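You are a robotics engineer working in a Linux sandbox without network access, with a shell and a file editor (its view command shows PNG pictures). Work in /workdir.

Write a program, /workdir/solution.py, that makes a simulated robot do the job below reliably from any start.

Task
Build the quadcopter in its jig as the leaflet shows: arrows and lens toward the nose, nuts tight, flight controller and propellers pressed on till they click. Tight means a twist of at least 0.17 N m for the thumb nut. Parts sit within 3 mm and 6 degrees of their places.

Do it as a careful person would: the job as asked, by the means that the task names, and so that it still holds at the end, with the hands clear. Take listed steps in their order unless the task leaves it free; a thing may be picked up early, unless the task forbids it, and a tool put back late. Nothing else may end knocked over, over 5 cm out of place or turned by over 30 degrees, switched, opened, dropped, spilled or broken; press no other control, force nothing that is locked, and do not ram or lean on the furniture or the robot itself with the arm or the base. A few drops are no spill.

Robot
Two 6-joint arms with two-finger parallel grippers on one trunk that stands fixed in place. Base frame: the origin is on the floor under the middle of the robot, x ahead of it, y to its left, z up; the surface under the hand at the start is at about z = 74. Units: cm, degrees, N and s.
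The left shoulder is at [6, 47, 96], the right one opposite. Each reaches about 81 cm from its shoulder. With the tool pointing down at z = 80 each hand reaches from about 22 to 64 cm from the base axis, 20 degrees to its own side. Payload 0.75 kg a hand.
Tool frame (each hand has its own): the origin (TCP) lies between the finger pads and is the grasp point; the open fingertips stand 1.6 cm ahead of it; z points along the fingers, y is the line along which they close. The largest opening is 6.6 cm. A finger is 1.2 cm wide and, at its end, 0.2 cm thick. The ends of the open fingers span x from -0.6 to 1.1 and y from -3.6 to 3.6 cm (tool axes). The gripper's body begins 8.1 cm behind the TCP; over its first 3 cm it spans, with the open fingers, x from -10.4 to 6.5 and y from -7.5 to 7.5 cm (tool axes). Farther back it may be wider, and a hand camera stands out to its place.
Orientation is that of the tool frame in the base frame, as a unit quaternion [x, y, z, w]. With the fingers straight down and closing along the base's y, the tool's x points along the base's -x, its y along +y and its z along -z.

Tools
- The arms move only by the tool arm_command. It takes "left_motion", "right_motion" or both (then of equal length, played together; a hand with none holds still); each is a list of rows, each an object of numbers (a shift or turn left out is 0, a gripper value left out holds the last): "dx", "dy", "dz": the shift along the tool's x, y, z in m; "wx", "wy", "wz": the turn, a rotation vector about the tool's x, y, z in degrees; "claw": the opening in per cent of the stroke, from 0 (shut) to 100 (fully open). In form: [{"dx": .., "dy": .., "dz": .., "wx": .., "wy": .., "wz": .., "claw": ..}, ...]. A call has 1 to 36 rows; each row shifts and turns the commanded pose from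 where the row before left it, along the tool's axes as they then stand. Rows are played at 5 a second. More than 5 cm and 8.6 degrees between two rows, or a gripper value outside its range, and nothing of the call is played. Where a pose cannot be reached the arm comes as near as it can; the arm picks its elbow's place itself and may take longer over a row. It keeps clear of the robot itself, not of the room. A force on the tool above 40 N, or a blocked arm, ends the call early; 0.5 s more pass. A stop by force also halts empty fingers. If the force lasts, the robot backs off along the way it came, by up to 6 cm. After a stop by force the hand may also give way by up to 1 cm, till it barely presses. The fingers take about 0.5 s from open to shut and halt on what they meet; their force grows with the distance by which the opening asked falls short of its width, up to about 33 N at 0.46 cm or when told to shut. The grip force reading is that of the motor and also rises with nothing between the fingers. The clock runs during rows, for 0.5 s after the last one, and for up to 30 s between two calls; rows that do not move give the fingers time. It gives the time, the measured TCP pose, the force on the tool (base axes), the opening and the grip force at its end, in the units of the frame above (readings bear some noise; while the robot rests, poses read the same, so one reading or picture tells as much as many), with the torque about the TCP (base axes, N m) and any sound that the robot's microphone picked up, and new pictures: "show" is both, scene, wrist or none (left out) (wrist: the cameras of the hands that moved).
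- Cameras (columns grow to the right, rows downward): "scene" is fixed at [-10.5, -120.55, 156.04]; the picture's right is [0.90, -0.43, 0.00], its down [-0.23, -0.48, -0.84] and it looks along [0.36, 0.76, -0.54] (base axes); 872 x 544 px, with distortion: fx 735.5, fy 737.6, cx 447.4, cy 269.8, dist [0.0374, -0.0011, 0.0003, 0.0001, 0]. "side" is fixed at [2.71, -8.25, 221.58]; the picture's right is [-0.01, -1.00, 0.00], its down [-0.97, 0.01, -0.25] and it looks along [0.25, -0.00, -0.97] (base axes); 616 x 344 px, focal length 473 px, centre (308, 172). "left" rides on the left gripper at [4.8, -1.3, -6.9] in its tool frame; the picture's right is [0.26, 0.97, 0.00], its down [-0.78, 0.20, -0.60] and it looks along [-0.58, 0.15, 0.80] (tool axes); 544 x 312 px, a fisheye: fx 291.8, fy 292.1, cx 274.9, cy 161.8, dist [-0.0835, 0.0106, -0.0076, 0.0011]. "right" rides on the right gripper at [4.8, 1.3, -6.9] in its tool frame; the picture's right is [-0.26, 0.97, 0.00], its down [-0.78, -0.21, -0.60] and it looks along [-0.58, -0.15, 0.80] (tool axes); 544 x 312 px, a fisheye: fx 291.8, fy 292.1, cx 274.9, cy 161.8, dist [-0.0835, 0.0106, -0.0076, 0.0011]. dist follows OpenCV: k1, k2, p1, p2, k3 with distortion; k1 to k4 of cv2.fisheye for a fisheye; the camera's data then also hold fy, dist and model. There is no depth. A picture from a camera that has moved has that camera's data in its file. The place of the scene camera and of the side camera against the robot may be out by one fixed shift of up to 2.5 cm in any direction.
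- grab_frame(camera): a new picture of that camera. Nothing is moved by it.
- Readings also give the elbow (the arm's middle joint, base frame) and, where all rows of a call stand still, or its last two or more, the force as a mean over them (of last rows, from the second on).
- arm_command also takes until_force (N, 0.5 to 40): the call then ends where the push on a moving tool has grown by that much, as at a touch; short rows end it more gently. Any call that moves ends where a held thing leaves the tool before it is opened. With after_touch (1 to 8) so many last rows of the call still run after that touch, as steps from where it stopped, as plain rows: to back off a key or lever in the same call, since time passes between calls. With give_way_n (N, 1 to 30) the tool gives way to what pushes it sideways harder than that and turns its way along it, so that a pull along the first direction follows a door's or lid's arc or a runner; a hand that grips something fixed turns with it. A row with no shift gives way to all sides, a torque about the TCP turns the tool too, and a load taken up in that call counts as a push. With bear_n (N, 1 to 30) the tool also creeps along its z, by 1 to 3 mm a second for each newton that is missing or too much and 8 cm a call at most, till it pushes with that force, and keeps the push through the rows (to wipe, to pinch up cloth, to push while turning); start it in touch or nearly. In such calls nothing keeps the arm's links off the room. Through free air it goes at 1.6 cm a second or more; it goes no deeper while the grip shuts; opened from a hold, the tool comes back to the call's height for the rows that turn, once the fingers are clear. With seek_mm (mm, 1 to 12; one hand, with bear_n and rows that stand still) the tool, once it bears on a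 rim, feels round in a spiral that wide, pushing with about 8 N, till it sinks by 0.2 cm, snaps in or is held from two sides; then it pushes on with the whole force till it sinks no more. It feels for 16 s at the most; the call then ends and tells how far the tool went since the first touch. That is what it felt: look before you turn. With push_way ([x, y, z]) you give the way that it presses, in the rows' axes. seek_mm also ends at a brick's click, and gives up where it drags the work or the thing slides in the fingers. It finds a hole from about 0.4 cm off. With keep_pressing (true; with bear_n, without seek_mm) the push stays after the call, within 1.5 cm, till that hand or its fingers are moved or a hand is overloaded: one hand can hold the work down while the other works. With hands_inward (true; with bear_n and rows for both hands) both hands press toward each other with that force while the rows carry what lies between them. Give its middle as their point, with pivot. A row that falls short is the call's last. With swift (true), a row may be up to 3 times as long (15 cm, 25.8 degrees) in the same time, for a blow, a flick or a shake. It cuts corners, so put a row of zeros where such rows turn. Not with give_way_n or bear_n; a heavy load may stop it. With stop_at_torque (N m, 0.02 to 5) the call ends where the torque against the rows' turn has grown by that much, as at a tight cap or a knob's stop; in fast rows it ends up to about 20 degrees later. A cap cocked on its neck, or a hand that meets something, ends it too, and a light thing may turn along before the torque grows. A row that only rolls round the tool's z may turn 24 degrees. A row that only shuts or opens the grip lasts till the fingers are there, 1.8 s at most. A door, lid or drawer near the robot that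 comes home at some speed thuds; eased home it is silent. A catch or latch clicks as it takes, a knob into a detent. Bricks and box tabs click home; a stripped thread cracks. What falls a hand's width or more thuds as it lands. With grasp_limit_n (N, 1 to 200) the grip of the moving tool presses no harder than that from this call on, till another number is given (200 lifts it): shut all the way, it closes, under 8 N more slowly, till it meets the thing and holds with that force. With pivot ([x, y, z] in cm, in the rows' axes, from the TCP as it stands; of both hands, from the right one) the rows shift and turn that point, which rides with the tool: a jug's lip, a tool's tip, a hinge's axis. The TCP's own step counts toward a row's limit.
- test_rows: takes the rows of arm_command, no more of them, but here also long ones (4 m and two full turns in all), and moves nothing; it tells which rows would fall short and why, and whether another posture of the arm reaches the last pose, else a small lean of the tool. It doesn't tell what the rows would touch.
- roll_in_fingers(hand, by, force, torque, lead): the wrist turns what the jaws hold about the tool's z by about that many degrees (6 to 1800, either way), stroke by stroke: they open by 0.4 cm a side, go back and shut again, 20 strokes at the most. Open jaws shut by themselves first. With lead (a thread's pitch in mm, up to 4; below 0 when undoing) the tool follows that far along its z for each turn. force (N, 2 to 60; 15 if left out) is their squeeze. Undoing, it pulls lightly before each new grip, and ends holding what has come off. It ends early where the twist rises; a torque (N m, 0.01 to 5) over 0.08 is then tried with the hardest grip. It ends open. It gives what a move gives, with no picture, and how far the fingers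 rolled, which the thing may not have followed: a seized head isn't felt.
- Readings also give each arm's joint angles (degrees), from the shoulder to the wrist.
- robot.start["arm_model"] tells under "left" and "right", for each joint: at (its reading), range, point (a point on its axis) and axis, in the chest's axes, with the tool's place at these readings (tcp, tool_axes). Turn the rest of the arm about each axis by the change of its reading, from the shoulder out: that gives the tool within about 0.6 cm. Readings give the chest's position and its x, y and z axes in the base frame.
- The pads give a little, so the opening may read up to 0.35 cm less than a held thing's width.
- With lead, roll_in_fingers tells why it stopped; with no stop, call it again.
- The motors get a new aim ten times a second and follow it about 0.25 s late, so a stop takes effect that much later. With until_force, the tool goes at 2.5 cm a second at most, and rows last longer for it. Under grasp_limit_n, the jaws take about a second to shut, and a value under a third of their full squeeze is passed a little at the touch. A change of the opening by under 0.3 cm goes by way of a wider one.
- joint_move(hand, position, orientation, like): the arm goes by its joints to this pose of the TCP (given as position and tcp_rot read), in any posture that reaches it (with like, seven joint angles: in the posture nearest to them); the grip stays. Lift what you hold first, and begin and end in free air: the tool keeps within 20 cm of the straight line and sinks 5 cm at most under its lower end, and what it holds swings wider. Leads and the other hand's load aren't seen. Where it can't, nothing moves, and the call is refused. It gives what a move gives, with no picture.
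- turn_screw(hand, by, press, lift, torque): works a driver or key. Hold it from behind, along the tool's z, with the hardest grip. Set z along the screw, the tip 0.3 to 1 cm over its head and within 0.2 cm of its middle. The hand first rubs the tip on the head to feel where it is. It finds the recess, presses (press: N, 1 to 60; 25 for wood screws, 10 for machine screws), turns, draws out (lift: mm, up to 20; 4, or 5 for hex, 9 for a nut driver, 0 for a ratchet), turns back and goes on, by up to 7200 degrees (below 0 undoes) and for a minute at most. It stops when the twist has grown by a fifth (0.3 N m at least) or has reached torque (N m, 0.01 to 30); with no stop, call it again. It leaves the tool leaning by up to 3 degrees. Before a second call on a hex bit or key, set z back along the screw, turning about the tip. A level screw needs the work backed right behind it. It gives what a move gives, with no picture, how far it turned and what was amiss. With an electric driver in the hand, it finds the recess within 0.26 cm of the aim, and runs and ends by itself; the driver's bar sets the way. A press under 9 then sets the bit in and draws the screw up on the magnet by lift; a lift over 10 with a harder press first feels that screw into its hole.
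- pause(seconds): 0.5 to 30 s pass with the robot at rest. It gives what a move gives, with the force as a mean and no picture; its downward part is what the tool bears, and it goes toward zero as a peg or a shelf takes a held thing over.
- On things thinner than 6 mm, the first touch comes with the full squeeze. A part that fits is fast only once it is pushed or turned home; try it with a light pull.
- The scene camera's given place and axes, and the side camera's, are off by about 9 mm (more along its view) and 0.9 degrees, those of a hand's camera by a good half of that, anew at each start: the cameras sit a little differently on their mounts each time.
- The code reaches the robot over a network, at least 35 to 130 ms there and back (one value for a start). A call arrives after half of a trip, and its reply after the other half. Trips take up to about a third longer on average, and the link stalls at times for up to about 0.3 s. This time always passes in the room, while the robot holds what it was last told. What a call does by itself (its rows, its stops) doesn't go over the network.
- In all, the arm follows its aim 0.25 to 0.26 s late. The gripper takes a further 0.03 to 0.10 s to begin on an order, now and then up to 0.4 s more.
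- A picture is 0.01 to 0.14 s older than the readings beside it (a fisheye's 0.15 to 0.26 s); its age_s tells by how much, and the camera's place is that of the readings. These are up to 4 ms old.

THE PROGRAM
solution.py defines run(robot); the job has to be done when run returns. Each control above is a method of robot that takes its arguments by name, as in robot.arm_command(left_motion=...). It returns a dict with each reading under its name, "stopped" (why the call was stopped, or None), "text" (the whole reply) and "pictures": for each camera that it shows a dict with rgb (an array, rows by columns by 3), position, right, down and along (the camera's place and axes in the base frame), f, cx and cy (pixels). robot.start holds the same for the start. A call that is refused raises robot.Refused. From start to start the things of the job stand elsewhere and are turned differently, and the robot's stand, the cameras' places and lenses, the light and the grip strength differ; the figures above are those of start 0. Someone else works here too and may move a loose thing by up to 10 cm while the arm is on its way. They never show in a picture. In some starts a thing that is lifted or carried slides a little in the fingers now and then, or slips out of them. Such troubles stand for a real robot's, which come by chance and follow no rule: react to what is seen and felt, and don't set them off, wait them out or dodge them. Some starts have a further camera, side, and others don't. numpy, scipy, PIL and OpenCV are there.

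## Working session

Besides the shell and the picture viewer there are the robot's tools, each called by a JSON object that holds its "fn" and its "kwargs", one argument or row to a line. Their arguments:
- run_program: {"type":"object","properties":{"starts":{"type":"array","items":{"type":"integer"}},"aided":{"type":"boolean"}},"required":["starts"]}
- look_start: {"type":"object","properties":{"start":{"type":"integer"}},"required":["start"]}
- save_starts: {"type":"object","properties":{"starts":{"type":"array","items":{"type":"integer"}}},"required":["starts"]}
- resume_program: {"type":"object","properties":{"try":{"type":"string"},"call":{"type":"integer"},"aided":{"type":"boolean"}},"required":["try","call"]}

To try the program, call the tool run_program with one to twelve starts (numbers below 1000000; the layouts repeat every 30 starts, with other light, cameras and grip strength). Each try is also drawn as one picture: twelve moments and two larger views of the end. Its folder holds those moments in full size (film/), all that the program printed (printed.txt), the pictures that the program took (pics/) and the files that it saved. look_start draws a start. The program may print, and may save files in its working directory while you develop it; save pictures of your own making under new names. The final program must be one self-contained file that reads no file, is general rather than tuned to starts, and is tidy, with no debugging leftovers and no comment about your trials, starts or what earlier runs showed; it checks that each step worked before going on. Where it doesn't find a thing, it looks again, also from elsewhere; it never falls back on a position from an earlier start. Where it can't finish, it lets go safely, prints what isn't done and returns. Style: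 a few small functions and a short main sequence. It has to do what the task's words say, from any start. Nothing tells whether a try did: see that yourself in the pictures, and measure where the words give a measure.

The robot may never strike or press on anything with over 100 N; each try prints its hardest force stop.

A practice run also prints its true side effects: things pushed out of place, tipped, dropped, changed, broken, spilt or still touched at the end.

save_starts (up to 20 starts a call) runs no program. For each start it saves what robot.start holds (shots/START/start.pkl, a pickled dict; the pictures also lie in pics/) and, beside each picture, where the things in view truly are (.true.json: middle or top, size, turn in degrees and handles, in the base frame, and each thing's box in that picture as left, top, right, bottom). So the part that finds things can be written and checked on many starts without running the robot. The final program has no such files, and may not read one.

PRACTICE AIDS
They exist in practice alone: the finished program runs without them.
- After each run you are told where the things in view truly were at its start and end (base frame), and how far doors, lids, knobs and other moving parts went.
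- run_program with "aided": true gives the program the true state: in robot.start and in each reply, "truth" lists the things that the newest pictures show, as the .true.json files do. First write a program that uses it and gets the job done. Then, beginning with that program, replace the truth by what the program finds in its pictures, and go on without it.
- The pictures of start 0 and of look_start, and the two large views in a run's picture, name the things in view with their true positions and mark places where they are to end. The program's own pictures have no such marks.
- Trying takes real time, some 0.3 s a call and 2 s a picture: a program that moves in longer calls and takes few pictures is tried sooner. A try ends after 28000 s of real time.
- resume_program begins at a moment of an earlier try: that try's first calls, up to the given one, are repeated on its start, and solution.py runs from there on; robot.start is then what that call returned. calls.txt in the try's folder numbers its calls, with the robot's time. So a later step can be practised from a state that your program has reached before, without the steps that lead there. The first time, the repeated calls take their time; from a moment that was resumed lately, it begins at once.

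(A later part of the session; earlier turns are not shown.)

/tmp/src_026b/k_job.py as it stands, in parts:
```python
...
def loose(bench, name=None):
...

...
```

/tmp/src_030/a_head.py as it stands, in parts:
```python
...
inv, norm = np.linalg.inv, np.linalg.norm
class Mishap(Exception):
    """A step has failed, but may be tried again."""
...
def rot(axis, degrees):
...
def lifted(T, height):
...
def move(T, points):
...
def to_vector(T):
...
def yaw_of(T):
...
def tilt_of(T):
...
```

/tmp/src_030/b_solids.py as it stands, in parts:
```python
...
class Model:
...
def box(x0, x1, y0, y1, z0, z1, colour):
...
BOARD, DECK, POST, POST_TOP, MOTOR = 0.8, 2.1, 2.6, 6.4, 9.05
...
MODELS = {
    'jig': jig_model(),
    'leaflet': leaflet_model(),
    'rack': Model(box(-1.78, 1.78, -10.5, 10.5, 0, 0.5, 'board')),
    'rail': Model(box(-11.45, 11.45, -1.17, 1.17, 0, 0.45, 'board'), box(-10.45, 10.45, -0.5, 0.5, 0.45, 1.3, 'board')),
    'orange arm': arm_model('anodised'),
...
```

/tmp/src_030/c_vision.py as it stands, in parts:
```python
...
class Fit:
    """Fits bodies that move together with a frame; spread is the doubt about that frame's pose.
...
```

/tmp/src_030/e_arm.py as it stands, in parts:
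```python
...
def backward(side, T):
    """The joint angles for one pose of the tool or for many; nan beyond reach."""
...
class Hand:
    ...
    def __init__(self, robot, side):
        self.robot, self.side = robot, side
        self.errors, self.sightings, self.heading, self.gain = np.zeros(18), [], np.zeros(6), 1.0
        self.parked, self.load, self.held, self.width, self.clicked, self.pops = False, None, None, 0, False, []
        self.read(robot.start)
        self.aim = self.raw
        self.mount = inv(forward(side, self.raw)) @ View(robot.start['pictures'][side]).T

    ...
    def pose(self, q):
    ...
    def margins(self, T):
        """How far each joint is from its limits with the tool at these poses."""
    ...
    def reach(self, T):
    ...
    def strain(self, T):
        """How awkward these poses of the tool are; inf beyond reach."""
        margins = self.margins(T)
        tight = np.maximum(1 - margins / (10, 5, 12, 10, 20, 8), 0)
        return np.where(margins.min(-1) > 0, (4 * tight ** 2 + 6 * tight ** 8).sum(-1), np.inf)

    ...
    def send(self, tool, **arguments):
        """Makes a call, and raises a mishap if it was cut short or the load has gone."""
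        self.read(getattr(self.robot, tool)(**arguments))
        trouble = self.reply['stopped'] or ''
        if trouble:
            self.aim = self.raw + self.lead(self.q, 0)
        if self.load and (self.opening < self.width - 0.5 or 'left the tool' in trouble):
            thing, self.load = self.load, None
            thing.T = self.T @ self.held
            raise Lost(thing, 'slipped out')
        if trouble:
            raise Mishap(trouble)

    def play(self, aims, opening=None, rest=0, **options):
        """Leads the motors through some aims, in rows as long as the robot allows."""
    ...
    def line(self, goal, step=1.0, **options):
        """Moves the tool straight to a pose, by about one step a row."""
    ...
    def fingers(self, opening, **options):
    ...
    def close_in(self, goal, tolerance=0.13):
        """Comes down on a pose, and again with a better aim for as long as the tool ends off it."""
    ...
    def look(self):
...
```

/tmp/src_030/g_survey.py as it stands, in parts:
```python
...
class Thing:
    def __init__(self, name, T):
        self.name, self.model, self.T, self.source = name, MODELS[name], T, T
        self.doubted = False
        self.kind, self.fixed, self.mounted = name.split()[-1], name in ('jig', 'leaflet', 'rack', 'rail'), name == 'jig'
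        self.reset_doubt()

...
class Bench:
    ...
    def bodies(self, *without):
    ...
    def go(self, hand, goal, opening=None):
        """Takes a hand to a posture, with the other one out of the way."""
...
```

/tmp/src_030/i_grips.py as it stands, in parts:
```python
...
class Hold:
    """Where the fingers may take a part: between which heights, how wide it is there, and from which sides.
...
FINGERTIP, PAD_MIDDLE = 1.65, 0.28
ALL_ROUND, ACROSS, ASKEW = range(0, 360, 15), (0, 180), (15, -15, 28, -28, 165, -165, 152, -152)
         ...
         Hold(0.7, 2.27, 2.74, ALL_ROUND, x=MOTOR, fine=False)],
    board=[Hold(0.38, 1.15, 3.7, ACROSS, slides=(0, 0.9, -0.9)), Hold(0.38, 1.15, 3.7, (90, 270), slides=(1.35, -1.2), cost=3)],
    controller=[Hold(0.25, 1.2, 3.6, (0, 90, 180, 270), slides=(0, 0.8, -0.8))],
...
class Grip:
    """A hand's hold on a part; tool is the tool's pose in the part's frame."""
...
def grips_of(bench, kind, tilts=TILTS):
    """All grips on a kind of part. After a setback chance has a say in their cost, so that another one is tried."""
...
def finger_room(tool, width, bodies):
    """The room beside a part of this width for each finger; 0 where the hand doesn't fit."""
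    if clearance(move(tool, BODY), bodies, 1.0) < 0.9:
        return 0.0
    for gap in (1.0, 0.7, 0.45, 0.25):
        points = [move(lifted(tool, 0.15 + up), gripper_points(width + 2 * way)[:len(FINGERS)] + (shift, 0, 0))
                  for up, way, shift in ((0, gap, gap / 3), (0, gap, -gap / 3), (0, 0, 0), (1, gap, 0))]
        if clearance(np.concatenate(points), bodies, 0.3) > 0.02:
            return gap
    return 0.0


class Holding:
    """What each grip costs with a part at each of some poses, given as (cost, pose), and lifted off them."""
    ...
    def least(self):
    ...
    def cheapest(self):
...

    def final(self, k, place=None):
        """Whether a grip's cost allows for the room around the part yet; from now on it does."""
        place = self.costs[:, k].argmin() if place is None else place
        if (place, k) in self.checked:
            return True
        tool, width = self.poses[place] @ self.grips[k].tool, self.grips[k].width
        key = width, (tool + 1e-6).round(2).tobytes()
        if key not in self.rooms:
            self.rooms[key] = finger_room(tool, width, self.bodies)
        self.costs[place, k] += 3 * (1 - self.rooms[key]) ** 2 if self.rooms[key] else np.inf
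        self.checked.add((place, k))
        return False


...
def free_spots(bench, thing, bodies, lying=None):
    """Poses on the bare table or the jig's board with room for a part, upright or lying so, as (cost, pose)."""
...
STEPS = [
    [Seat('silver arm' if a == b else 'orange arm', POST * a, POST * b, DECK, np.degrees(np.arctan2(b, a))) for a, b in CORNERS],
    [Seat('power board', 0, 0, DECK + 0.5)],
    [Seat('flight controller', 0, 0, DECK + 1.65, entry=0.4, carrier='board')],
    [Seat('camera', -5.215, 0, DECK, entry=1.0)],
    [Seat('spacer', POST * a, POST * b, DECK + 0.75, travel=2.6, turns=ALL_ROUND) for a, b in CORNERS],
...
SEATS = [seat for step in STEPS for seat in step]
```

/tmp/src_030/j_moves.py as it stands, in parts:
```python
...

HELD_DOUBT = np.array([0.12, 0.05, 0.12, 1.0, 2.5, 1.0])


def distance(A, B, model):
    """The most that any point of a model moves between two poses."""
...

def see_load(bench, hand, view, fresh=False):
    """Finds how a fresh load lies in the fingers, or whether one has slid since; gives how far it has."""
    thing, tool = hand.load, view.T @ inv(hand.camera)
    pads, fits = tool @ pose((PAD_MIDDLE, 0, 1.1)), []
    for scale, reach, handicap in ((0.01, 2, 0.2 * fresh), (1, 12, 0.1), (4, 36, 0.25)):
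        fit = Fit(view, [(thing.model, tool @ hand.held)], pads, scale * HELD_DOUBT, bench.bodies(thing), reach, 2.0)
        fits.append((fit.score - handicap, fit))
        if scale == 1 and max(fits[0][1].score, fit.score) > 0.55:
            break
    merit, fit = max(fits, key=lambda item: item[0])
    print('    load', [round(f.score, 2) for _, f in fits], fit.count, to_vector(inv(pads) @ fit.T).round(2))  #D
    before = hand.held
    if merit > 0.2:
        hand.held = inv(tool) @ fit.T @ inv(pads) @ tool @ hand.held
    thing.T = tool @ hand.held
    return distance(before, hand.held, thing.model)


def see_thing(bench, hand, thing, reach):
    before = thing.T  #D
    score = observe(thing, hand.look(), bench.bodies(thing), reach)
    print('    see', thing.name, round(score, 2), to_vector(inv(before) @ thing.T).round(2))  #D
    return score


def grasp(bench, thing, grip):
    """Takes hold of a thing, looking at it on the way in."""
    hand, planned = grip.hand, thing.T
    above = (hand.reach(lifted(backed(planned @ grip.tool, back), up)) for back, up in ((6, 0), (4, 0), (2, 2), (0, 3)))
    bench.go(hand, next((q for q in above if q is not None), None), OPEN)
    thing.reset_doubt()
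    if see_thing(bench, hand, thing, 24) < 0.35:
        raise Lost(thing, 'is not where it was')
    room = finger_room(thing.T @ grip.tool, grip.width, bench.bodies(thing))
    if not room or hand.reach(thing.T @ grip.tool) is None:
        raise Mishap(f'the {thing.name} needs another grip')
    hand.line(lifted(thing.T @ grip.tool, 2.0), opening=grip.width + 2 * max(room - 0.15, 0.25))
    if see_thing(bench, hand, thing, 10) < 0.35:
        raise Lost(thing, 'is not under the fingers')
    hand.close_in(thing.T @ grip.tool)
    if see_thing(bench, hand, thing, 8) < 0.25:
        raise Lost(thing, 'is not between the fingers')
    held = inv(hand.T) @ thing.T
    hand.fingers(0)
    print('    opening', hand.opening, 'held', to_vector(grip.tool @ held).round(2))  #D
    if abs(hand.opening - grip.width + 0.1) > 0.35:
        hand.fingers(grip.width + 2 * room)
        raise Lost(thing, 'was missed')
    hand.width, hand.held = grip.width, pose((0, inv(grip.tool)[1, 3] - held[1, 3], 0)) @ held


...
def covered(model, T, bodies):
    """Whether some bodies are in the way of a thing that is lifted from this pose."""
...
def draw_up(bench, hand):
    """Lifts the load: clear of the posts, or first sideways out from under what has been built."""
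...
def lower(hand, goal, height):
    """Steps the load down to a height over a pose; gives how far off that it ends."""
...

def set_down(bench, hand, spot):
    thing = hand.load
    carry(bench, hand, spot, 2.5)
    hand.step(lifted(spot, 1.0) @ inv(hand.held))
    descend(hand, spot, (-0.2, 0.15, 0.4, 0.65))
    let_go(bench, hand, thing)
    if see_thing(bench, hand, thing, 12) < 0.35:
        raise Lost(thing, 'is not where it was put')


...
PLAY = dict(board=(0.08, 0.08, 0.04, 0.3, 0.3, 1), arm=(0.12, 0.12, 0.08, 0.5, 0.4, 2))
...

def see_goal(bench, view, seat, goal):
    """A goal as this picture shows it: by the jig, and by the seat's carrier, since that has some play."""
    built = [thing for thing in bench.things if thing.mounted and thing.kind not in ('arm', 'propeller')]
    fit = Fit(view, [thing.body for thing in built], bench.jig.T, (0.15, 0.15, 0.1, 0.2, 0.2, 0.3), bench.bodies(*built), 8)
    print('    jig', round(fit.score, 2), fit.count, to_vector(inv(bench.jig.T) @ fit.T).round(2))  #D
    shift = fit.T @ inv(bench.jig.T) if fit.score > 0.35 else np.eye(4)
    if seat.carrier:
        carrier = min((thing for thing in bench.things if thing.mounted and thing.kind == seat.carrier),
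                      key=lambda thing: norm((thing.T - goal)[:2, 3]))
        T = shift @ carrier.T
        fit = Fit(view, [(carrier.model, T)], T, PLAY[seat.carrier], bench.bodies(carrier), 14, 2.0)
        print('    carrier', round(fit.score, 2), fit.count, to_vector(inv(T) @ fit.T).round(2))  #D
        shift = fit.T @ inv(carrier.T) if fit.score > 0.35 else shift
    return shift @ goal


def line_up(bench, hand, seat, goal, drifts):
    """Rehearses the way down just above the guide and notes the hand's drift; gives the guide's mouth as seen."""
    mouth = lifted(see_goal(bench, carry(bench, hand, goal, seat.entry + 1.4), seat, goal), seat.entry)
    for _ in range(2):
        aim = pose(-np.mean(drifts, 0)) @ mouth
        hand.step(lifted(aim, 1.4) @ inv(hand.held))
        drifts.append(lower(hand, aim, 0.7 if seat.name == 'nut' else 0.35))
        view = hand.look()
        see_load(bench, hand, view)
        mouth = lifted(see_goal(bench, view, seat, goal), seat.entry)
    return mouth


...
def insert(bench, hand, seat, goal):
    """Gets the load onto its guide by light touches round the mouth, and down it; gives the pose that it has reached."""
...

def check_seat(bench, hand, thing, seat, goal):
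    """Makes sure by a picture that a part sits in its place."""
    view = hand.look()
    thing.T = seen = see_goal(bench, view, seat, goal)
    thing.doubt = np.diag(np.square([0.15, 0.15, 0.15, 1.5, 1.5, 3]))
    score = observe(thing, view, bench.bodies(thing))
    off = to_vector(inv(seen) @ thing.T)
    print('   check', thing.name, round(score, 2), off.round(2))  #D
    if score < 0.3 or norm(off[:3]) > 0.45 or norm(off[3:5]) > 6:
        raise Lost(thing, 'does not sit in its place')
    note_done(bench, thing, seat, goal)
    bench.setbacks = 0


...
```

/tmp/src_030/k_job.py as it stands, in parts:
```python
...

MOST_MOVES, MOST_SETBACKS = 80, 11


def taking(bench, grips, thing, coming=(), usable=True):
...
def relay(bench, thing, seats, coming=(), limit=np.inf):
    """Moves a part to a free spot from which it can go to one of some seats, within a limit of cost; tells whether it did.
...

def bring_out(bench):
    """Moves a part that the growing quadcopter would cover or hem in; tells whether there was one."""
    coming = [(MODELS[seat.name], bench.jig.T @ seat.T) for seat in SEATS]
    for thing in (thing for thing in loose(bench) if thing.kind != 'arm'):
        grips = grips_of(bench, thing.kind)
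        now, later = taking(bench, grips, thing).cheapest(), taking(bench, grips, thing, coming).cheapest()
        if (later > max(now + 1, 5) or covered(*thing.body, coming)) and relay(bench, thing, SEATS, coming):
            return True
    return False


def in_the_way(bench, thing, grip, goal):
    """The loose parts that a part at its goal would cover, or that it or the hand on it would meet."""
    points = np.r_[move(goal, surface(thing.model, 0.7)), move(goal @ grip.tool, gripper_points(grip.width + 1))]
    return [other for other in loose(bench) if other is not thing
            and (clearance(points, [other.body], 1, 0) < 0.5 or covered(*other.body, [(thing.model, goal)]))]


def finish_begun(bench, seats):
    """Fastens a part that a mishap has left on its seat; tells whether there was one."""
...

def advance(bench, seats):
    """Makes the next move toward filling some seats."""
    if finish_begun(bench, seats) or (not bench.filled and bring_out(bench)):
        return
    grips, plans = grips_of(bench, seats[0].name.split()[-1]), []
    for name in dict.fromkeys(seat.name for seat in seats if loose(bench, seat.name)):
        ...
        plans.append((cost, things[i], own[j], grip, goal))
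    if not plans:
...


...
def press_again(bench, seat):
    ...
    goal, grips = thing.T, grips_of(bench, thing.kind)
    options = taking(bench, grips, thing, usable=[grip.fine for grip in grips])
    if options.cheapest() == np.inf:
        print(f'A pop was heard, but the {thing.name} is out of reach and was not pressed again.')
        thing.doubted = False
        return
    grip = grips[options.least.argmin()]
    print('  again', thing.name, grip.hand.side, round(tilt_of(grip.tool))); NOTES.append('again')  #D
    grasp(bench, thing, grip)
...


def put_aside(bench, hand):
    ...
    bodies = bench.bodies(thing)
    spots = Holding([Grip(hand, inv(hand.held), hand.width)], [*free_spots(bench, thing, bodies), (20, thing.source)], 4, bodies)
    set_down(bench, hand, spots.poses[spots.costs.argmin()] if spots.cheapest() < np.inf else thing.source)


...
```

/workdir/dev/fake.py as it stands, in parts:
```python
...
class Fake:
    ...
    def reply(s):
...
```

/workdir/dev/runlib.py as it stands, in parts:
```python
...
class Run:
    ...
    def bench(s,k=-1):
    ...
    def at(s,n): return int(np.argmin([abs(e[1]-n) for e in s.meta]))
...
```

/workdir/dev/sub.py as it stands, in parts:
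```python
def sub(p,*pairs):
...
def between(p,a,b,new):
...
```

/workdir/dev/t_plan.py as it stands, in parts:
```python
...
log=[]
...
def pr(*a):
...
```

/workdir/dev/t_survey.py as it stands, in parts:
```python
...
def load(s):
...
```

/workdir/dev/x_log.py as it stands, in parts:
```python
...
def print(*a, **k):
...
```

```bash
cd /workdir; cat src/h_parts.py; sed -n '/^class Fit/,$p' src/c_vision.py
```

```text
# ---------------------------------------------------------------- finding the parts

FIXTURES = ['leaflet', 'rack', 'rail']
PARTS = (['orange arm', 'silver arm', 'orange propeller', 'white propeller'] * 2 + ['spacer', 'nut'] * 4
         + ['power board', 'flight controller', 'camera', 'top plate'])
VIEW_DOUBT, NUDGE = (np.diag(np.square(doubt)) for doubt in ((0.15, 0.15, 0.1, 0.2, 0.2, 0.3), (1, 1, 0.1, 0.2, 0.2, 0.3)))


def observe(thing, view, others, reach=10):
    """Corrects a thing's pose from a picture that shows it, with a wider search if it fits badly; gives the score."""
    fit = Fit(view, [thing.body], thing.T, thing.doubt + VIEW_DOUBT, others, reach, 2.0)
    if fit.score < 0.45 and reach > 10:
        wide = Fit(view, [thing.body], thing.T, thing.doubt + NUDGE, others, 2 * reach, 2.0)
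        fit = wide if wide.score > max(fit.score + 0.15, 0.45) else fit
    if fit.score > 0.33 and fit.count > 20:
        thing.T, thing.doubt = flat(*fit.T[:2, 3], TABLE, yaw_of(fit.T)) if thing.fixed else fit.T, 3 * fit.doubt
    return fit.score


def confirm(thing, views, others):
    """Fits a thing to the pictures that show it best and tells how well they bear it out."""
    corners = move(thing.T, surface(thing.model, thing.model.radii.max() / 3))
    corners = corners[corners[:, 2] < corners[:, 2].min() + 8]

    def worth(view):
        way = view.T[:3, 3] - corners.mean(0)
        return view.sees(view.pixels(corners)).mean() ** 2 * unit(way)[2] / norm(way)

    best = [view for view in sorted(views, key=worth)[-4:] if worth(view) > 0.003][::-1]
    scores = sorted(observe(thing, view, others) for view in best)
    return np.mean(scores[-2:]) if scores else 0.0


def resting(model, R):
    """The pose of a model that lies on the ground, turned this way."""
    return pose((0, 0, -(model.ends @ R[2]).min()), R)


def candidates(mosaic, name, allowed, count, toppled):
    """Places where the mosaic may show a thing of this name, as (score, thing)."""
    kind, model = KINDS[name.split()[-1]], MODELS[name]
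    for rest, yaws in [(kind.rest, kind.yaws), *((resting(model, R), range(0, 360, 6)) for R in kind.falls if toppled)]:
        for score, T in mosaic.search(model, rest, yaws, allowed, count, kind.step):
            yield score, Thing(name, lifted(T, min(mosaic.ground[cells_of(move(T, kind.foot))], 1.3)))


def likelihood(thing, views, others):
    """How well some pictures bear a thing out; less so if it has toppled, or only fits at another height."""
    height = thing.middle[2]
    agreement = confirm(thing, views, others)
    return agreement ** 2 * (1 - 0.15 * thing.toppled) * (1 - 0.3 * (abs(thing.middle[2] - height) > 2 * KINDS[thing.kind].doubt[2]))


def identify(bench, mosaic, views, names, allowed, guesses=()):
    """Finds the things named in some pictures, by the mosaic or among some guesses, and adds them to the bench."""
    names, taken, found, bodies = list(names), np.zeros(CELLS, bool), [], bench.bodies()
    options = [(0.7, thing) for thing in guesses if thing.name in names]
    for name, wanted in Counter(names).items():
        count = 3 if name in FIXTURES else 4 * wanted + 6
        options += candidates(mosaic, name, allowed & (mosaic.ground < 1.5), count, bench.setbacks > 0)
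    ranked = [(score * likelihood(thing, views, bodies), thing) for score, thing in options]
    for merit, thing in sorted(ranked, key=lambda item: -item[0]):
        thing.merit = merit,  #D
        if merit < 0.085 or thing.name not in names:
            continue
        area = plan_of(*thing.body)[1] >= 0
        known = any(other.name == thing.name and norm(other.middle - thing.middle) < 1.2 for other in bench.things)
        buried = (mosaic.ground[area] > 1.5).sum() > 0.3 * area.sum() or clearance(thing.middle[None], bodies, 1, 0) < 0.3
        if taken[area].sum() < 0.3 * area.sum() and not known and (thing in guesses or not buried):
            taken |= area
            names.remove(thing.name)
            found.append(thing)
    print('   found', [(t.name, round(float(t.merit[0]), 2), t.middle.round(1).tolist(), round(tilt_of(t.T))) for t in found], 'missing', names)  #D
    for thing in found:
        mosaic.explain(*thing.body)
    bench.things += found


def missing(bench, names):
    return list((Counter(names) - Counter(thing.name for thing in bench.things)).elements())


def scan(bench, area, views, enough):
    """Adds pictures to some views till each place of an area has been seen well enough."""
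    places = on_table(cell_centres()[::15, ::15][area[::15, ::15]])
    lack = np.full(len(places), float(enough)) - sum(sight(view, places)[1] for view in views)
    for hand in sorted(bench.hands, key=lambda hand: hand.parked):
        while len(todo := places[(lack > 0) & (places[:, 1] * np.sign(SHOULDERS[hand.side][1]) > -4)]):
            crowds = norm(todo[:, None] - todo, axis=2) < 12
            point = todo[crowds[(crowds.sum(1) - 0.4 * norm(todo - hand.T[:3, 3], axis=1)).argmax()]].mean(0)
            lack -= 0.4 * enough * (norm(places - point, axis=1) < max(8, norm(todo - point, axis=1).min() + 3))
            if view := bench.look_at(hand, point, 28):
                views.append(view)
                lack -= sight(view, places)[1]


def find(bench, views, area, guesses=()):
    """Looks in some pictures of an area for all that is missing."""
    mosaic = Mosaic(views)
    for thing in bench.things:
        mosaic.explain(*thing.body)
    if fixtures := missing(bench, FIXTURES):
        identify(bench, mosaic, views, fixtures, area)
    identify(bench, mosaic, views, missing(bench, PARTS), area, guesses)
    bench.bare[area] = mosaic.bare()[area]


def loose(bench, name=None):
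    return [thing for thing in bench.things if not (thing.fixed or thing.mounted) and name in (None, thing.name)]


def survey(bench, views=()):
    """Scans all that the hands can reach and finds the loose parts anew; scans again if some are missing."""
    places = cell_centres()
    beyond = np.minimum(*(norm(places - shoulder[:2], axis=2) for shoulder in SHOULDERS.values())) - 75
    beyond, views = np.max([beyond, 25 - places[..., 0], abs(places[..., 1]) - 64], axis=0), list(views)
    for enough in (0.9, 2.2):
        scan(bench, beyond < 0, views, enough)
        guesses = [Thing(thing.name, thing.T) for thing in loose(bench)]
        bench.things = [thing for thing in bench.things if thing.fixed or thing.mounted] or [bench.jig]
        find(bench, views, beyond < 6, guesses)
        if not missing(bench, PARTS):
            break
class Fit:
    """Fits bodies that move together with a frame; spread is the doubt about that frame's pose.

    The score is the share of their edges that the picture bears out, with all directions counting alike.
    """

    def __init__(self, view, bodies, frame, spread, others=(), reach=10, spacing=3.0):
        self.view, self.others, self.spacing = view, others, spacing
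        self.bodies = [(model, inv(frame) @ T) for model, T in bodies]
        self.start = self.T = frame
        spread = np.asarray(spread, float)
        self.prior = np.diag(spread ** -2.0) if spread.ndim == 1 else inv(spread)
        self.information, self.score, self.count = np.zeros((6, 6)), 0.0, 0
        if reach > 4:
            self.search(reach)
        for reach in (4, 2.5, 2):
            self.refine(reach)

    def outline(self):
        return Outline(self.view, [(model, self.T @ T) for model, T in self.bodies], self.others, self.spacing)

    def search(self, reach):
        """Tries many poses at once and narrows down on the best."""
        outline = self.outline()
        if len(outline.points) < 8:
            return
        pick = slice(None, None, len(outline.points) // 300 + 1)
        score, J = outline.profiles(reach)[1][pick].astype(np.float32), outline.jacobian(self.T)[pick]
        doubt, weight = inv(self.prior + J.T @ J / len(J) / reach ** 2), (outline.leverage[pick] ** 2).sum(1)
        random, best, n = np.random.default_rng(0), np.zeros((1, 6)), np.arange(len(J))
        for scale, blur in ((1.0, 4.0), (0.4, 3.0), (0.2, 2.0), (0.1, 1.0)):
            smooth = cv2.GaussianBlur(score, (0, 1), blur) * blur ** 0.5
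            smooth[:, [0, -1]] = 0
            tries = best[random.integers(len(best), size=1500)]
            tries = np.r_[best, tries + scale * random.multivariate_normal(np.zeros(6), doubt, 1500)]
            index = np.clip(np.rint(2 * (tries @ J.T + reach)), 0, 4 * reach).astype(int)
            merit = np.average(smooth[n, index], 1, weight) - 0.004 * np.einsum('ti,ij,tj->t', tries, self.prior, tries)
            best = tries[np.argsort(-merit)[:12]]
        self.T = self.T @ from_vector(best[0])

    def refine(self, reach):
        outline = self.outline()
        self.count = len(outline.points)
        if self.count < 8:
            self.score = 0.0
            return
        (offset, quality), J = outline.matches(reach), outline.jacobian(self.T)
        drift, step = to_vector(inv(self.start) @ self.T), np.zeros(6)
        for width in np.array([0.6, 0.45, 0.3, 0.3, 0.3]) * reach:
            weight = quality / (1 + ((offset - J @ step) / width) ** 2) ** 2
            self.information = (J.T * weight) @ J * EDGE_WEIGHT
            step = np.linalg.solve(self.information + self.prior,
                                   (J.T * weight) @ offset * EDGE_WEIGHT - self.prior @ drift)
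        self.T = self.T @ from_vector(step)
        self.agreement = (quality > 0.2) * np.exp(-0.5 * (offset - J @ step) ** 2)
        self.score = float(abs(np.linalg.det((outline.leverage.T * self.agreement) @ outline.leverage)) ** 0.5)
        self.last, self.plain = outline, self.agreement.mean()  #D

    @property
    def doubt(self):
        return inv(self.information + self.prior)
```

```bash
cd /workdir; grep -n -B12 "out of reach" runs/030_start119/trace.txt | grep "mount\|relay\|Trying" | cut -c1-140; cat > /tmp/oor.py <<'E'
import sys; sys.path.insert(0,'/workdir/dev')
from runlib import *
import builtins
for name in ['030_start117','030_start119']:
    r=Run(name)
    for k,p in enumerate(r.points):
        if 'out of reach' in p[0] and 'MISHAP' in p[0]:
            b=r.bench(k); hs=[h for h in b.hands if h.load]
            if not hs: builtins.print(name,'no load'); continue
            h=hs[0]
            for seat in SEATS:
                if seat.name==h.load.name and seat not in b.filled:
                    goal=b.jig.T@seat.T
                    for up in (0,seat.entry,seat.entry+1.4):
                        T=lifted(goal,up)@inv(h.held); builtins.print(name,p[1]['n'],h.side,seat.name,up,backward(h.side,T).round(1),h.margins(T).round(1),h.strain(T).round(1), to_vector(inv(h.held)).round(1))
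E
python3 /tmp/oor.py
```

```text
30-  mount orange arm [42.2  5.4] 2.1 left 7 [ -2.6   2.6   2.1   0.    0.  135. ]
38:Trying again: a pose is out of reach
030_start117 637 right silver arm 0 [43.6 65.9 33.7  1.2 81.7 -0.9] [ 65.9   3.1   3.7 128.   38.3 169.1] 2.9 [ -0.   -0.    1.6 178.7   0.    2.1]
030_start117 637 right silver arm 4.300000000000001 [43.6 63.3 30.8  1.2 87.3 -0.8] [ 65.9   5.7   0.7 128.   32.7 169.2] 7.1 [ -0.   -0.    1.6 178.7   0.    2.1]
030_start117 637 right silver arm 5.700000000000001 [43.6 62.8 28.9  1.2 89.6 -0.8] [ 65.9   6.2  -1.1 128.   30.4 169.2] inf [ -0.   -0.    1.6 178.7   0.    2.1]
030_start117 664 right silver arm 0 [44.9 68.9 27.5 -2.6 86.6  2.1] [ 64.6   0.1  -2.5 127.4  33.4 167.8] inf [  -0.    -0.1    1.8 -177.3    1.9   -4.5]
030_start117 664 right silver arm 4.300000000000001 [44.9 67.  23.1 -2.6 92.9  1.8] [ 64.6   2.   -7.  127.4  27.1 168.1] inf [  -0.    -0.1    1.8 -177.3    1.9   -4.5]
030_start117 664 right silver arm 5.700000000000001 [44.9 67.4 19.7 -2.6 95.9  1.7] [ 64.6   1.6 -10.4 127.4  24.1 168.2] inf [  -0.    -0.1    1.8 -177.3    1.9   -4.5]
030_start119 211 left orange arm 0 [-48.7   nan   nan   nan   nan   nan] [59.3 -1.  -1.  -1.  -1.  -1. ] inf [  0.4   0.2   2.  174.5   1.2  -4.1]
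030_start119 211 left orange arm 4.300000000000001 [-48.7   nan   nan   nan   nan   nan] [59.3 -1.  -1.  -1.  -1.  -1. ] inf [  0.4   0.2   2.  174.5   1.2  -4.1]
030_start119 211 left orange arm 5.700000000000001 [-48.7   nan   nan   nan   nan   nan] [59.3 -1.  -1.  -1.  -1.  -1. ] inf [  0.4   0.2   2.  174.5   1.2  -4.1]
030_start119 211 left orange arm 0 [-53.3  66.9  31.2   5.9  80.1 -10.4] [ 54.7   1.7   1.2 119.9  39.9 159.6] 7.9 [  0.4   0.2   2.  174.5   1.2  -4.1]
030_start119 211 left orange arm 4.300000000000001 [-53.3  64.6  27.7   5.8  86.   -9.8] [ 54.7   4.   -2.4 120.   34.  160.2] inf [  0.4   0.2   2.  174.5   1.2  -4.1]
030_start119 211 left orange arm 5.700000000000001 [-53.3  64.4  25.3   5.8  88.4  -9.5] [ 54.7   4.2  -4.7 120.   31.6 160.5] inf [  0.4   0.2   2.  174.5   1.2  -4.1]
```

```bash
cd /workdir; cat dev/sub.py; cat > /tmp/ed1.py <<'E'
import sys; sys.path.insert(0,'/workdir/dev')
from sub import *
sub('src/e_arm.py', "(10, 5, 12, 10, 20, 8)", "(10, 5, 17, 10, 20, 8)",
    """        self.parked, self.load, self.held, self.width, self.clicked, self.pops = False, None, None, 0, False, []
""", """        self.parked, self.load, self.grip, self.held, self.clicked, self.pops = False, None, None, None, False, []
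""", "self.opening < self.width - 0.5", "self.opening < self.grip.width - 0.5")
sub('src/g_survey.py', "        self.doubted = False\n", "        self.doubted = self.centred = False\n")
sub('src/i_grips.py',
"""                  for up, way, shift in ((0, gap, gap / 3), (0, gap, -gap / 3), (0, 0, 0), (1, gap, 0))]""",
"""                  for up, way, shift in ((0, gap, gap / 3), (0, gap, -gap / 3), (0, 0, 0.2), (0, 0, -0.2), (1, gap, 0))]""",
"""    board=[Hold(0.38""", """    motor=[Hold(1.1, 2.27, 2.74, ACROSS + ASKEW, x=MOTOR)],
    board=[Hold(0.38""")
between('src/j_moves.py', 'def see_load(', 'def see_thing(', '''def swung(held, degrees):
    """A load's pose to the tool after it has turned between the pads."""
    return PADS @ pose(R=rot('y', degrees)) @ inv(PADS) @ held


def see_load(bench, hand, view, fresh=False):
    """Finds how a fresh load lies in the fingers, or whether one has slid since; gives how far it has."""
    thing, tool, before = hand.load, view.T @ inv(hand.camera), hand.held

    def guess(scale, reach, handicap, swing=0):
        pads, T = tool @ swung(PADS, swing), tool @ swung(before, swing)
        fit = Fit(view, [(thing.model, T)], pads, scale * HELD_DOUBT, bench.bodies(thing), reach, 2.0)
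        return fit.score, fit.score - handicap, inv(tool) @ fit.T @ inv(pads) @ T

    guesses = [guess(0.01, 2, 0.2 * fresh), guess(1, 12, 0.1)]
    if max(score for score, _, _ in guesses) < 0.55:
        guesses.append(guess(4, 36, 0.25))
    if max(score for score, _, _ in guesses) < 0.4 and thing.kind == 'arm':
        guesses += [guess(4, 36, 0.2, swing) for swing in range(-120, 121, 15)]
    _, merit, held = max(guesses, key=lambda item: item[1])
    print('    load', [round(g[0], 2) for g in guesses], 0, to_vector(inv(PADS) @ held @ inv(before) @ PADS).round(2))  #D
    hand.held = held if merit > 0.2 else before
    thing.T, slide = tool @ hand.held, distance(before, hand.held, thing.model)
    if slide > 2.5:
        raise Mishap(f'the {thing.name} has swung in the fingers')
    return slide


''')
sub('src/j_moves.py',
"HELD_DOUBT = np.array([0.12, 0.05, 0.12, 1.0, 2.5, 1.0])\n", "PADS, HELD_DOUBT = pose((PAD_MIDDLE, 0, 1.1)), np.array([0.12, 0.05, 0.12, 1.0, 2.5, 1.0])\n",
"hand.width, hand.held = grip.width, pose(", "hand.grip, hand.held = grip, pose(",
'''def set_down(bench, hand, spot):
''', '''def level_load(bench, hand, spot):
    """Stands the low end of a load that has swung in the fingers on its spot, and goes down round that till it lies level."""
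    level, tool, model = inv(hand.grip.tool), spot @ hand.grip.tool, hand.load.model
    swing, path = to_vector(hand.held @ hand.grip.tool)[4], []
    if abs(swing) < 12:
        return
    for degrees in np.linspace(swing, 0, 12):
        hanging, lying = (move(T, model.ends[:, 0]) for T in (tool @ swung(level, degrees), spot))
        end = model.ends[:, 0, 0].argmax()
        path.append(pose((*(lying - hanging)[end, :2], lying[:, 2].min() - hanging[:, 2].min())) @ tool)
    bench.go(hand, hand.reach(lifted(path[0], 2)))
    for T in path:
        hand.line(lifted(T, -0.3))
        print('    level', (10 * (hand.T - T)[:3, 3]).round(1), hand.reply[f'{hand.side}_contact_force'], hand.opening)  #D
    hand.held = level
    draw_up(bench, hand)


def set_down(bench, hand, spot):
''')
between('src/j_moves.py', 'def see_goal(', 'def line_up(', '''def see_jig(bench, view):
    """How a picture shows the jig to be shifted from its known place."""
    built = [thing for thing in bench.things if thing.mounted and thing.kind not in ('arm', 'propeller')]
    fit = Fit(view, [thing.body for thing in built], bench.jig.T, (0.15, 0.15, 0.1, 0.2, 0.2, 0.3), bench.bodies(*built), 8)
    print('    jig', round(fit.score, 2), fit.count, to_vector(inv(bench.jig.T) @ fit.T).round(2))  #D
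    return fit.T @ inv(bench.jig.T) if fit.score > 0.35 else np.eye(4)


def see_carrier(bench, view, carrier, shift):
    """How a picture shows a mounted part to be shifted: as the jig is, and within its play."""
    T = shift @ carrier.T
    fit = Fit(view, [(carrier.model, T)], T, PLAY[carrier.kind], bench.bodies(carrier), 14, 2.0)
    print('    carrier', round(fit.score, 2), fit.count, to_vector(inv(T) @ fit.T).round(2))  #D
    return fit.T @ inv(carrier.T) if fit.score > 0.35 else shift


def see_goal(bench, view, seat, goal):
    """A goal as this picture shows it."""
    shift = see_jig(bench, view)
    carriers = [thing for thing in bench.filled.values() if thing.kind == seat.carrier]
    if carriers:
        shift = see_carrier(bench, view, min(carriers, key=lambda thing: norm((thing.T - goal)[:2, 3])), shift)
    return shift @ goal


''')
sub('src/j_moves.py',
"""        drifts.append(lower(hand, aim, 0.7 if seat.name == 'nut' else 0.35))
        view = hand.look()
        see_load(bench, hand, view)
""", """        drifts.append(lower(hand, aim, 0.7 if seat.name == 'nut' else 0.35))
        view = hand.look()
        see_load(bench, hand, view)
        if drifts[-1][2] > 1:
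            raise Mishap(f'something is in the way of the {seat.name}')
""",
'''def check_seat(''', '''def centre_arm(bench, arm, grip):
    """Turns a mounted arm back to the middle of its play, by shutting the fingers where its motor belongs."""
    hand, tool = grip.hand, arm.T @ grip.tool
    bench.go(hand, hand.reach(lifted(tool, 3)), grip.width + 1.4)
    for _ in range(3):
        view = hand.look()
        shift = see_jig(bench, view)
        off = move(inv(shift @ arm.T) @ see_carrier(bench, view, arm, shift) @ arm.T, (MOTOR, 0, 2))[1]
        print('   motor is off by', round(off, 2))  #D
        if abs(off) < 0.12:
            return
        hand.close_in(shift @ tool, 0.08)
        hand.fingers(grip.width - 0.3)
        hand.fingers(grip.width + 1.4)
        hand.step(lifted(tool, 3))


def check_seat(''')
between('src/k_job.py', 'def bring_out(', 'def in_the_way(', '''def built_by(bench, name):
    """The bodies on the jig once the step of a part is done; with a berth round the propellers, as a touch may pop them."""
    last = next(k for k, step in enumerate(STEPS) if name in {seat.name for seat in step})
    return [(PROPELLER_BERTH if seat.carrier == 'arm' else MODELS[seat.name], bench.jig.T @ seat.T)
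            for step in STEPS[:last + 1] for seat in step]


def bring_out(bench):
    """Moves a part that the growing quadcopter would cover or hem in; tells whether there was one."""
    for thing in (thing for thing in loose(bench) if thing.kind != 'arm'):
        grips, coming = grips_of(bench, thing.kind), built_by(bench, thing.name)
        now, later = taking(bench, grips, thing).cheapest(), taking(bench, grips, thing, coming).cheapest()
        if (later > max(now + 1, 5) or covered(*thing.body, coming)) and relay(bench, thing, SEATS, coming):
            return True
    return False


''')
sub('src/k_job.py',
"MOST_MOVES, MOST_SETBACKS = 80, 11\n", "MOST_MOVES, MOST_SETBACKS = 90, 11\nPROPELLER_BERTH = Model(box(-7, 7, -1.7, 1.7, -0.3, 2.2, 'white'))\n",
'''def advance(bench, seats):
    """Makes the next move toward filling some seats."""
    if finish_begun(bench, seats) or (not bench.filled and bring_out(bench)):
        return
''', '''def centre_arms(bench):
    """Sees to it that the arms, which the work on the frame jogs, point at the propellers' places."""
    grips = grips_of(bench, 'motor')
    for arm in (thing for thing in bench.filled.values() if thing.kind == 'arm' and not thing.centred):
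        arm.centred = True
        if grip := taking(bench, grips, arm).best():
            print('  centre', arm.name, grip.hand.side, round(tilt_of(grip.tool)), round(yaw_of(grip.tool)))  #D
            centre_arm(bench, arm, grip)


def advance(bench, seats):
    """Makes the next move toward filling some seats."""
    if finish_begun(bench, seats) or (not bench.filled and bring_out(bench)):
        return
    if seats[0].carrier == 'arm':
        centre_arms(bench)
''',
'''    options = taking(bench, grips, thing, usable=[grip.fine for grip in grips])
    if options.cheapest() == np.inf:
''', '''    grip = taking(bench, grips, thing, usable=[grip.fine for grip in grips]).best()
    if not grip:
''', "    grip = grips[options.least.argmin()]\n", "",
'''    spots = Holding([Grip(hand, inv(hand.held), hand.width)], [*free_spots(bench, thing, bodies), (20, thing.source)], 4, bodies)
    set_down(bench, hand, spots.poses[spots.costs.argmin()] if spots.cheapest() < np.inf else thing.source)
''', '''    spots = Holding([hand.grip], [*free_spots(bench, thing, bodies), (20, thing.source)], 8, bodies)
    spot = spots.poses[spots.costs.argmin()] if spots.best() else thing.source
    level_load(bench, hand, spot)
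    set_down(bench, hand, spot)
''')
sub('src/i_grips.py', '''    def final(self, k, place=None):''', '''    def best(self):
        """The cheapest grip, if any will do."""
        return self.grips[self.least.argmin()] if self.cheapest() < np.inf else None

    def final(self, k, place=None):''')
E
python3 /tmp/ed1.py && python3 dev/build.py dev/x_log.py dev/x_job.py && python3 dev/lint.py; grep -n "\.width" src/*.py | grep -v "grip\.width\|self\.width\|grips\[k\]"; cat dev/t_plan.py
```

```text
def sub(p,*pairs):
    s=open('/workdir/'+p).read()
    for a,b in zip(pairs[::2],pairs[1::2]):
        assert a in s,a
        s=s.replace(a,b)
    open('/workdir/'+p,'w').write(s)
def between(p,a,b,new):
    s=open('/workdir/'+p).read(); i=s.index(a); j=s.index(b,i+1) if b else len(s)
    open('/workdir/'+p,'w').write(s[:i]+new+s[j:])
undefined []
unused ['run']
attrs never read ['plain']
attrs never set []
src/i_grips.py:55:    return [Grip(hand, hold.tool(azimuth, tilt, lean, slide), hold.width,
src/j_moves.py:183:PITCH, THREAD, NUT_WIDTH = 0.07, 0.42, HOLDS['nut'][0].width
import sys; sys.path.insert(0,'/workdir/dev')
from runlib import *
import lib
log=[]
def pick(bench,thing,grip): grip.hand.load=thing
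def set_down(bench,hand,spot): hand.load.T=spot; hand.load=None
def mount(bench,hand,seat,goal):
    if seat.name=='nut':
        ways=[(h,t,longest_arc(bench,h,hand.load,goal,t)) for h in bench.hands for t in (HOLDS['nut'][0].tool(0,tilt,0,0) for tilt in TILTS if abs(tilt)<40)]
        h,t,y=max(ways,key=lambda way:np.log(len(way[2]))-tilt_of(way[1])/35); log.append(f'n{h.side[0]}{tilt_of(t):.0f}/{y[0]-y[-1]:.0f}')
    note_done(bench,hand.load,seat,goal); hand.load=None
def pr(*a):
    if a[0]=='  relay' or a[3]>9: log.append(f'{a[0][2].upper()}:{a[1][:3]}{a[1].split()[-1][:3]}({a[3]:.0f},{a[5]})')
vars(lib).update(pick=pick,set_down=set_down,mount=mount,print=pr,checkpoint=lambda *a:0)
J=pickle.load(open('/workdir/dev/jigs.pkl','rb')); base=pickle.load(open('/tmp/found0.pkl','rb'))
def layout(s):
    b=Bench(Logged(Fake(s))); restore(b,base); j=np.array([46.1 if J[s][0]<48.3 else 50.5,J[s][1]]); b.jig.T=flat(*j,TABLE); b.filled={}
    b.things=[b.jig,Thing('rail',flat(*j+(-6.5,22.8),TABLE)),Thing('rack',flat(*j+(3.5,-27.5),TABLE))]; rng=np.random.default_rng(s)
    for h in b.hands: h.errors=h.errors.copy(); h.errors[:6]=rng.normal(0,1,6)*(1.2,.7,.7,3,1.2,3)
    for n,p,y in true_things(s):
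        if n not in MODELS: continue
        t=Thing(n,np.eye(4)); R=rot('z',y+(0 if 'arm' in n else 90))@(rot('y',-6.75) if 'arm' in n and p[2]<76 else np.eye(3)); t.T=pose(p-R@t.middle,R); b.things.append(t)
    b.bare=(abs(cell_centres()-(47,0))<(22,64)).all(-1)
    for T in [T for c,T in free_spots(b,Thing('nut',np.eye(4)),b.bodies())[::7] if c<1.5 and T[2,3]<74.1][::-1]:
        if len(loose(b,'nut'))<4 and rng.random()<.08 and min(norm(T[:2,3]-x[:2]) for x in SHOULDERS.values())<62 and all(norm(T[:2,3]-o.T[:2,3])>5 for o in loose(b)): b.things.append(Thing('nut',T))
    return b
if __name__=='__main__':
  for s in map(int,sys.argv[1:]):
    b=layout(s); t0=time.time(); log.clear()
    try:
        if 1:
            while seats := open_seats(b):
                advance(b, seats)
                if len(log)>40: raise Mishap('loop')
    except Mishap as e: log.append(f'FAIL {e}')
    print(s,b.jig.T[:2,3].round(1),*log,round(time.time()-t0),flush=True)
```

```bash
cd /workdir; python3 - <<'E'
import sys; sys.path.insert(0,'/workdir/dev')
from sub import *
sub('dev/t_plan.py',"def pr(*a):\n","def pr(*a):\n    if a[0]=='  centre': log.append(f'c{a[2][0]}{a[3]}/{a[4]}'); return\n","checkpoint=lambda *a:0","checkpoint=lambda *a:0,centre_arm=lambda *a:0")
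E
cat > /tmp/sw.py <<'E'
import sys; sys.path.insert(0,'/workdir/dev')
from runlib import *
import builtins, lib
for name,lab,calls in [('030_start117',317,(320,323,326)),('026_start35',None,None)]:
    r=Run(name)
    ks=[k for k,p in enumerate(r.points) if 'picked' in p[0] and 'arm' in p[0] and (lab is None or p[1]['n']==lab)]
    for k in ks:
        n0=r.points[k][1]['n']
        for n in calls or (n0+3,n0+6):
            b=r.bench(k); h=[h for h in b.hands if h.load][0]; v=r.view(r.at(n)); t0=time.time()
            try: see_load(b,h,v)
            except Mishap as e: builtins.print(e)
            builtins.print(name,n,round(time.time()-t0,1))
E
python3 /tmp/sw.py 2>&1 | cut -c1-220
```

```text
    load [0.06, 0.08, 0.13, 0.26, 0.34, 0.32, 0.3, 0.24, 0.15, 0.15, 0.16, 0.13, 0.18, 0.21, 0.09, 0.2, 0.51, 0.53, 0.45, 0.57] 0 [  0.49   0.02   0.39  -5.99 118.61   4.45]
the silver arm has swung in the fingers
030_start117 320 0.8
    load [0.05, 0.07, 0.14, 0.26, 0.27, 0.24, 0.32, 0.34, 0.25, 0.15, 0.21, 0.14, 0.17, 0.31, 0.15, 0.2, 0.55, 0.61, 0.32, 0.48] 0 [ 0.01 -0.03  0.52  0.06 82.32  5.  ]
the silver arm has swung in the fingers
030_start117 323 0.8
    load [0.08, 0.11, 0.14, 0.15, 0.29, 0.37, 0.34, 0.35, 0.3, 0.17, 0.17, 0.14, 0.16, 0.15, 0.11, 0.22, 0.8, 0.76, 0.46, 0.64] 0 [-0.41 -0.    0.15  1.28 87.5   0.64]
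the silver arm has swung in the fingers
030_start117 326 0.8
    load [0.52, 0.73] 0 [-0.03 -0.   -0.09  0.05  2.44 -0.15]
026_start35 158 0.1
    load [0.46, 0.74] 0 [-0.05  0.   -0.05 -0.13  1.82 -0.14]
026_start35 161 0.1
    load [0.17, 0.23, 0.21, 0.0, 0.18, 0.14, 0.13, 0.14, 0.19, 0.18, 0.3, 0.21, 0.06, 0.14, 0.06, 0.04, 0.25, 0.28, 0.07, 0.0] 0 [-0. -0.  0.  0. -0. -0.]
026_start35 192 0.9
    load [0.11, 0.19, 0.15, 0.0, 0.19, 0.17, 0.18, 0.17, 0.22, 0.2, 0.27, 0.15, 0.22, 0.04, 0.02, 0.13, 0.25, 0.15, 0.07, 0.0] 0 [-0. -0.  0.  0. -0. -0.]
026_start35 195 0.9
    load [0.2, 0.28, 0.28, 0.01, 0.26, 0.14, 0.19, 0.12, 0.17, 0.23, 0.29, 0.28, 0.2, 0.22, 0.08, 0.04, 0.28, 0.15, 0.08, 0.0] 0 [-0.  0. -0. -0. -0.  0.]
026_start35 437 1.0
    load [0.21, 0.31, 0.35, 0.0, 0.28, 0.23, 0.21, 0.22, 0.18, 0.22, 0.3, 0.35, 0.28, 0.2, 0.11, 0.27, 0.39, 0.35, 0.08, 0.01] 0 [-0. -0. -0. -0. -0.  0.]
026_start35 440 0.9
    load [0.18, 0.28, 0.3, 0.15, 0.16, 0.19, 0.15, 0.18, 0.18, 0.26, 0.3, 0.3, 0.33, 0.23, 0.13, 0.03, 0.23, 0.31, 0.27, 0.0] 0 [-0.09 -0.    0.06 -0.11 -2.16  0.52]
026_start35 631 0.9
    load [0.21, 0.31, 0.33, 0.08, 0.17, 0.04, 0.21, 0.24, 0.27, 0.27, 0.28, 0.33, 0.32, 0.04, 0.11, 0.02, 0.33, 0.29, 0.08, 0.0] 0 [-0.08 -0.    0.02 -0.06 -2.24  0.34]
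026_start35 634 0.9
    load [0.2, 0.3, 0.29, 0.16, 0.26, 0.13, 0.14, 0.09, 0.15, 0.22, 0.29, 0.29, 0.22, 0.21, 0.07, 0.0, 0.03, 0.29, 0.23, 0.0] 0 [-0. -0.  0.  0. -0. -0.]
026_start35 823 0.9
    load [0.22, 0.33, 0.31, 0.27, 0.24, 0.1, 0.19, 0.25, 0.17, 0.24, 0.34, 0.31, 0.34, 0.2, 0.06, 0.0, 0.03, 0.23, 0.1, 0.0] 0 [-0.06 -0.    0.02  0.01 -2.45  0.22]
026_start35 826 0.9
    load [0.62, 0.67] 0 [-0.  0. -0.  0.  0.  0.]
026_start35 1346 0.1
    load [0.59, 0.66] 0 [-0.  0. -0.  0.  0.  0.]
026_start35 1349 0.1
    load [0.59, 0.71] 0 [-0.05  0.    0.01  0.06  0.18 -0.07]
026_start35 1379 0.1
    load [0.58, 0.72] 0 [-0.05  0.    0.01  0.14  0.16 -0.06]
026_start35 1382 0.1
```

```bash
cd /workdir; grep -n "mount\|relay\|Trying" runs/026_start35/trace.txt | head -14 | cut -c1-140; python3 dev/show.py 026_start35 184 196 3 1.1
```

```text
4:  mount silver arm [40.5 49.9] 0.0 left 0 [ 2.6  2.6  2.1  0.   0.  45. ]
33:  mount orange arm [28.1 24.6] 1.4 left 0 [ -2.6   2.6   2.1   0.    0.  135. ]
256:Trying again: the orange arm does not go on
265:  mount orange arm [29.9 11.9] 2.5 left 0 [ -2.6   2.6   2.1   0.    0.  135. ]
437:Trying again: the orange arm does not go on
446:  mount orange arm [29.9 11.9] 2.4 left 0 [ -2.6   2.6   2.1   0.    0.  135. ]
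616:Trying again: the orange arm does not go on
625:  mount orange arm [30. 12.] 1.1 left 0 [ -2.6   2.6   2.1   0.    0.  135. ]
798:Trying again: the orange arm does not go on
808:  mount orange arm [30.1 13.7] 2.3 left 7 [ -2.6   2.6   2.1   0.    0.  135. ]
814:Trying again: a orange arm was missed
818:  mount orange arm [32.2 14. ] 3.6 left 13 [ -2.6   2.6   2.1   0.    0.  135. ]
824:Trying again: a orange arm was missed
830:  mount orange arm [46.6 32.5] 5.1 left 19 [  2.6  -2.6   2.1   0.    0.  -45. ]
```

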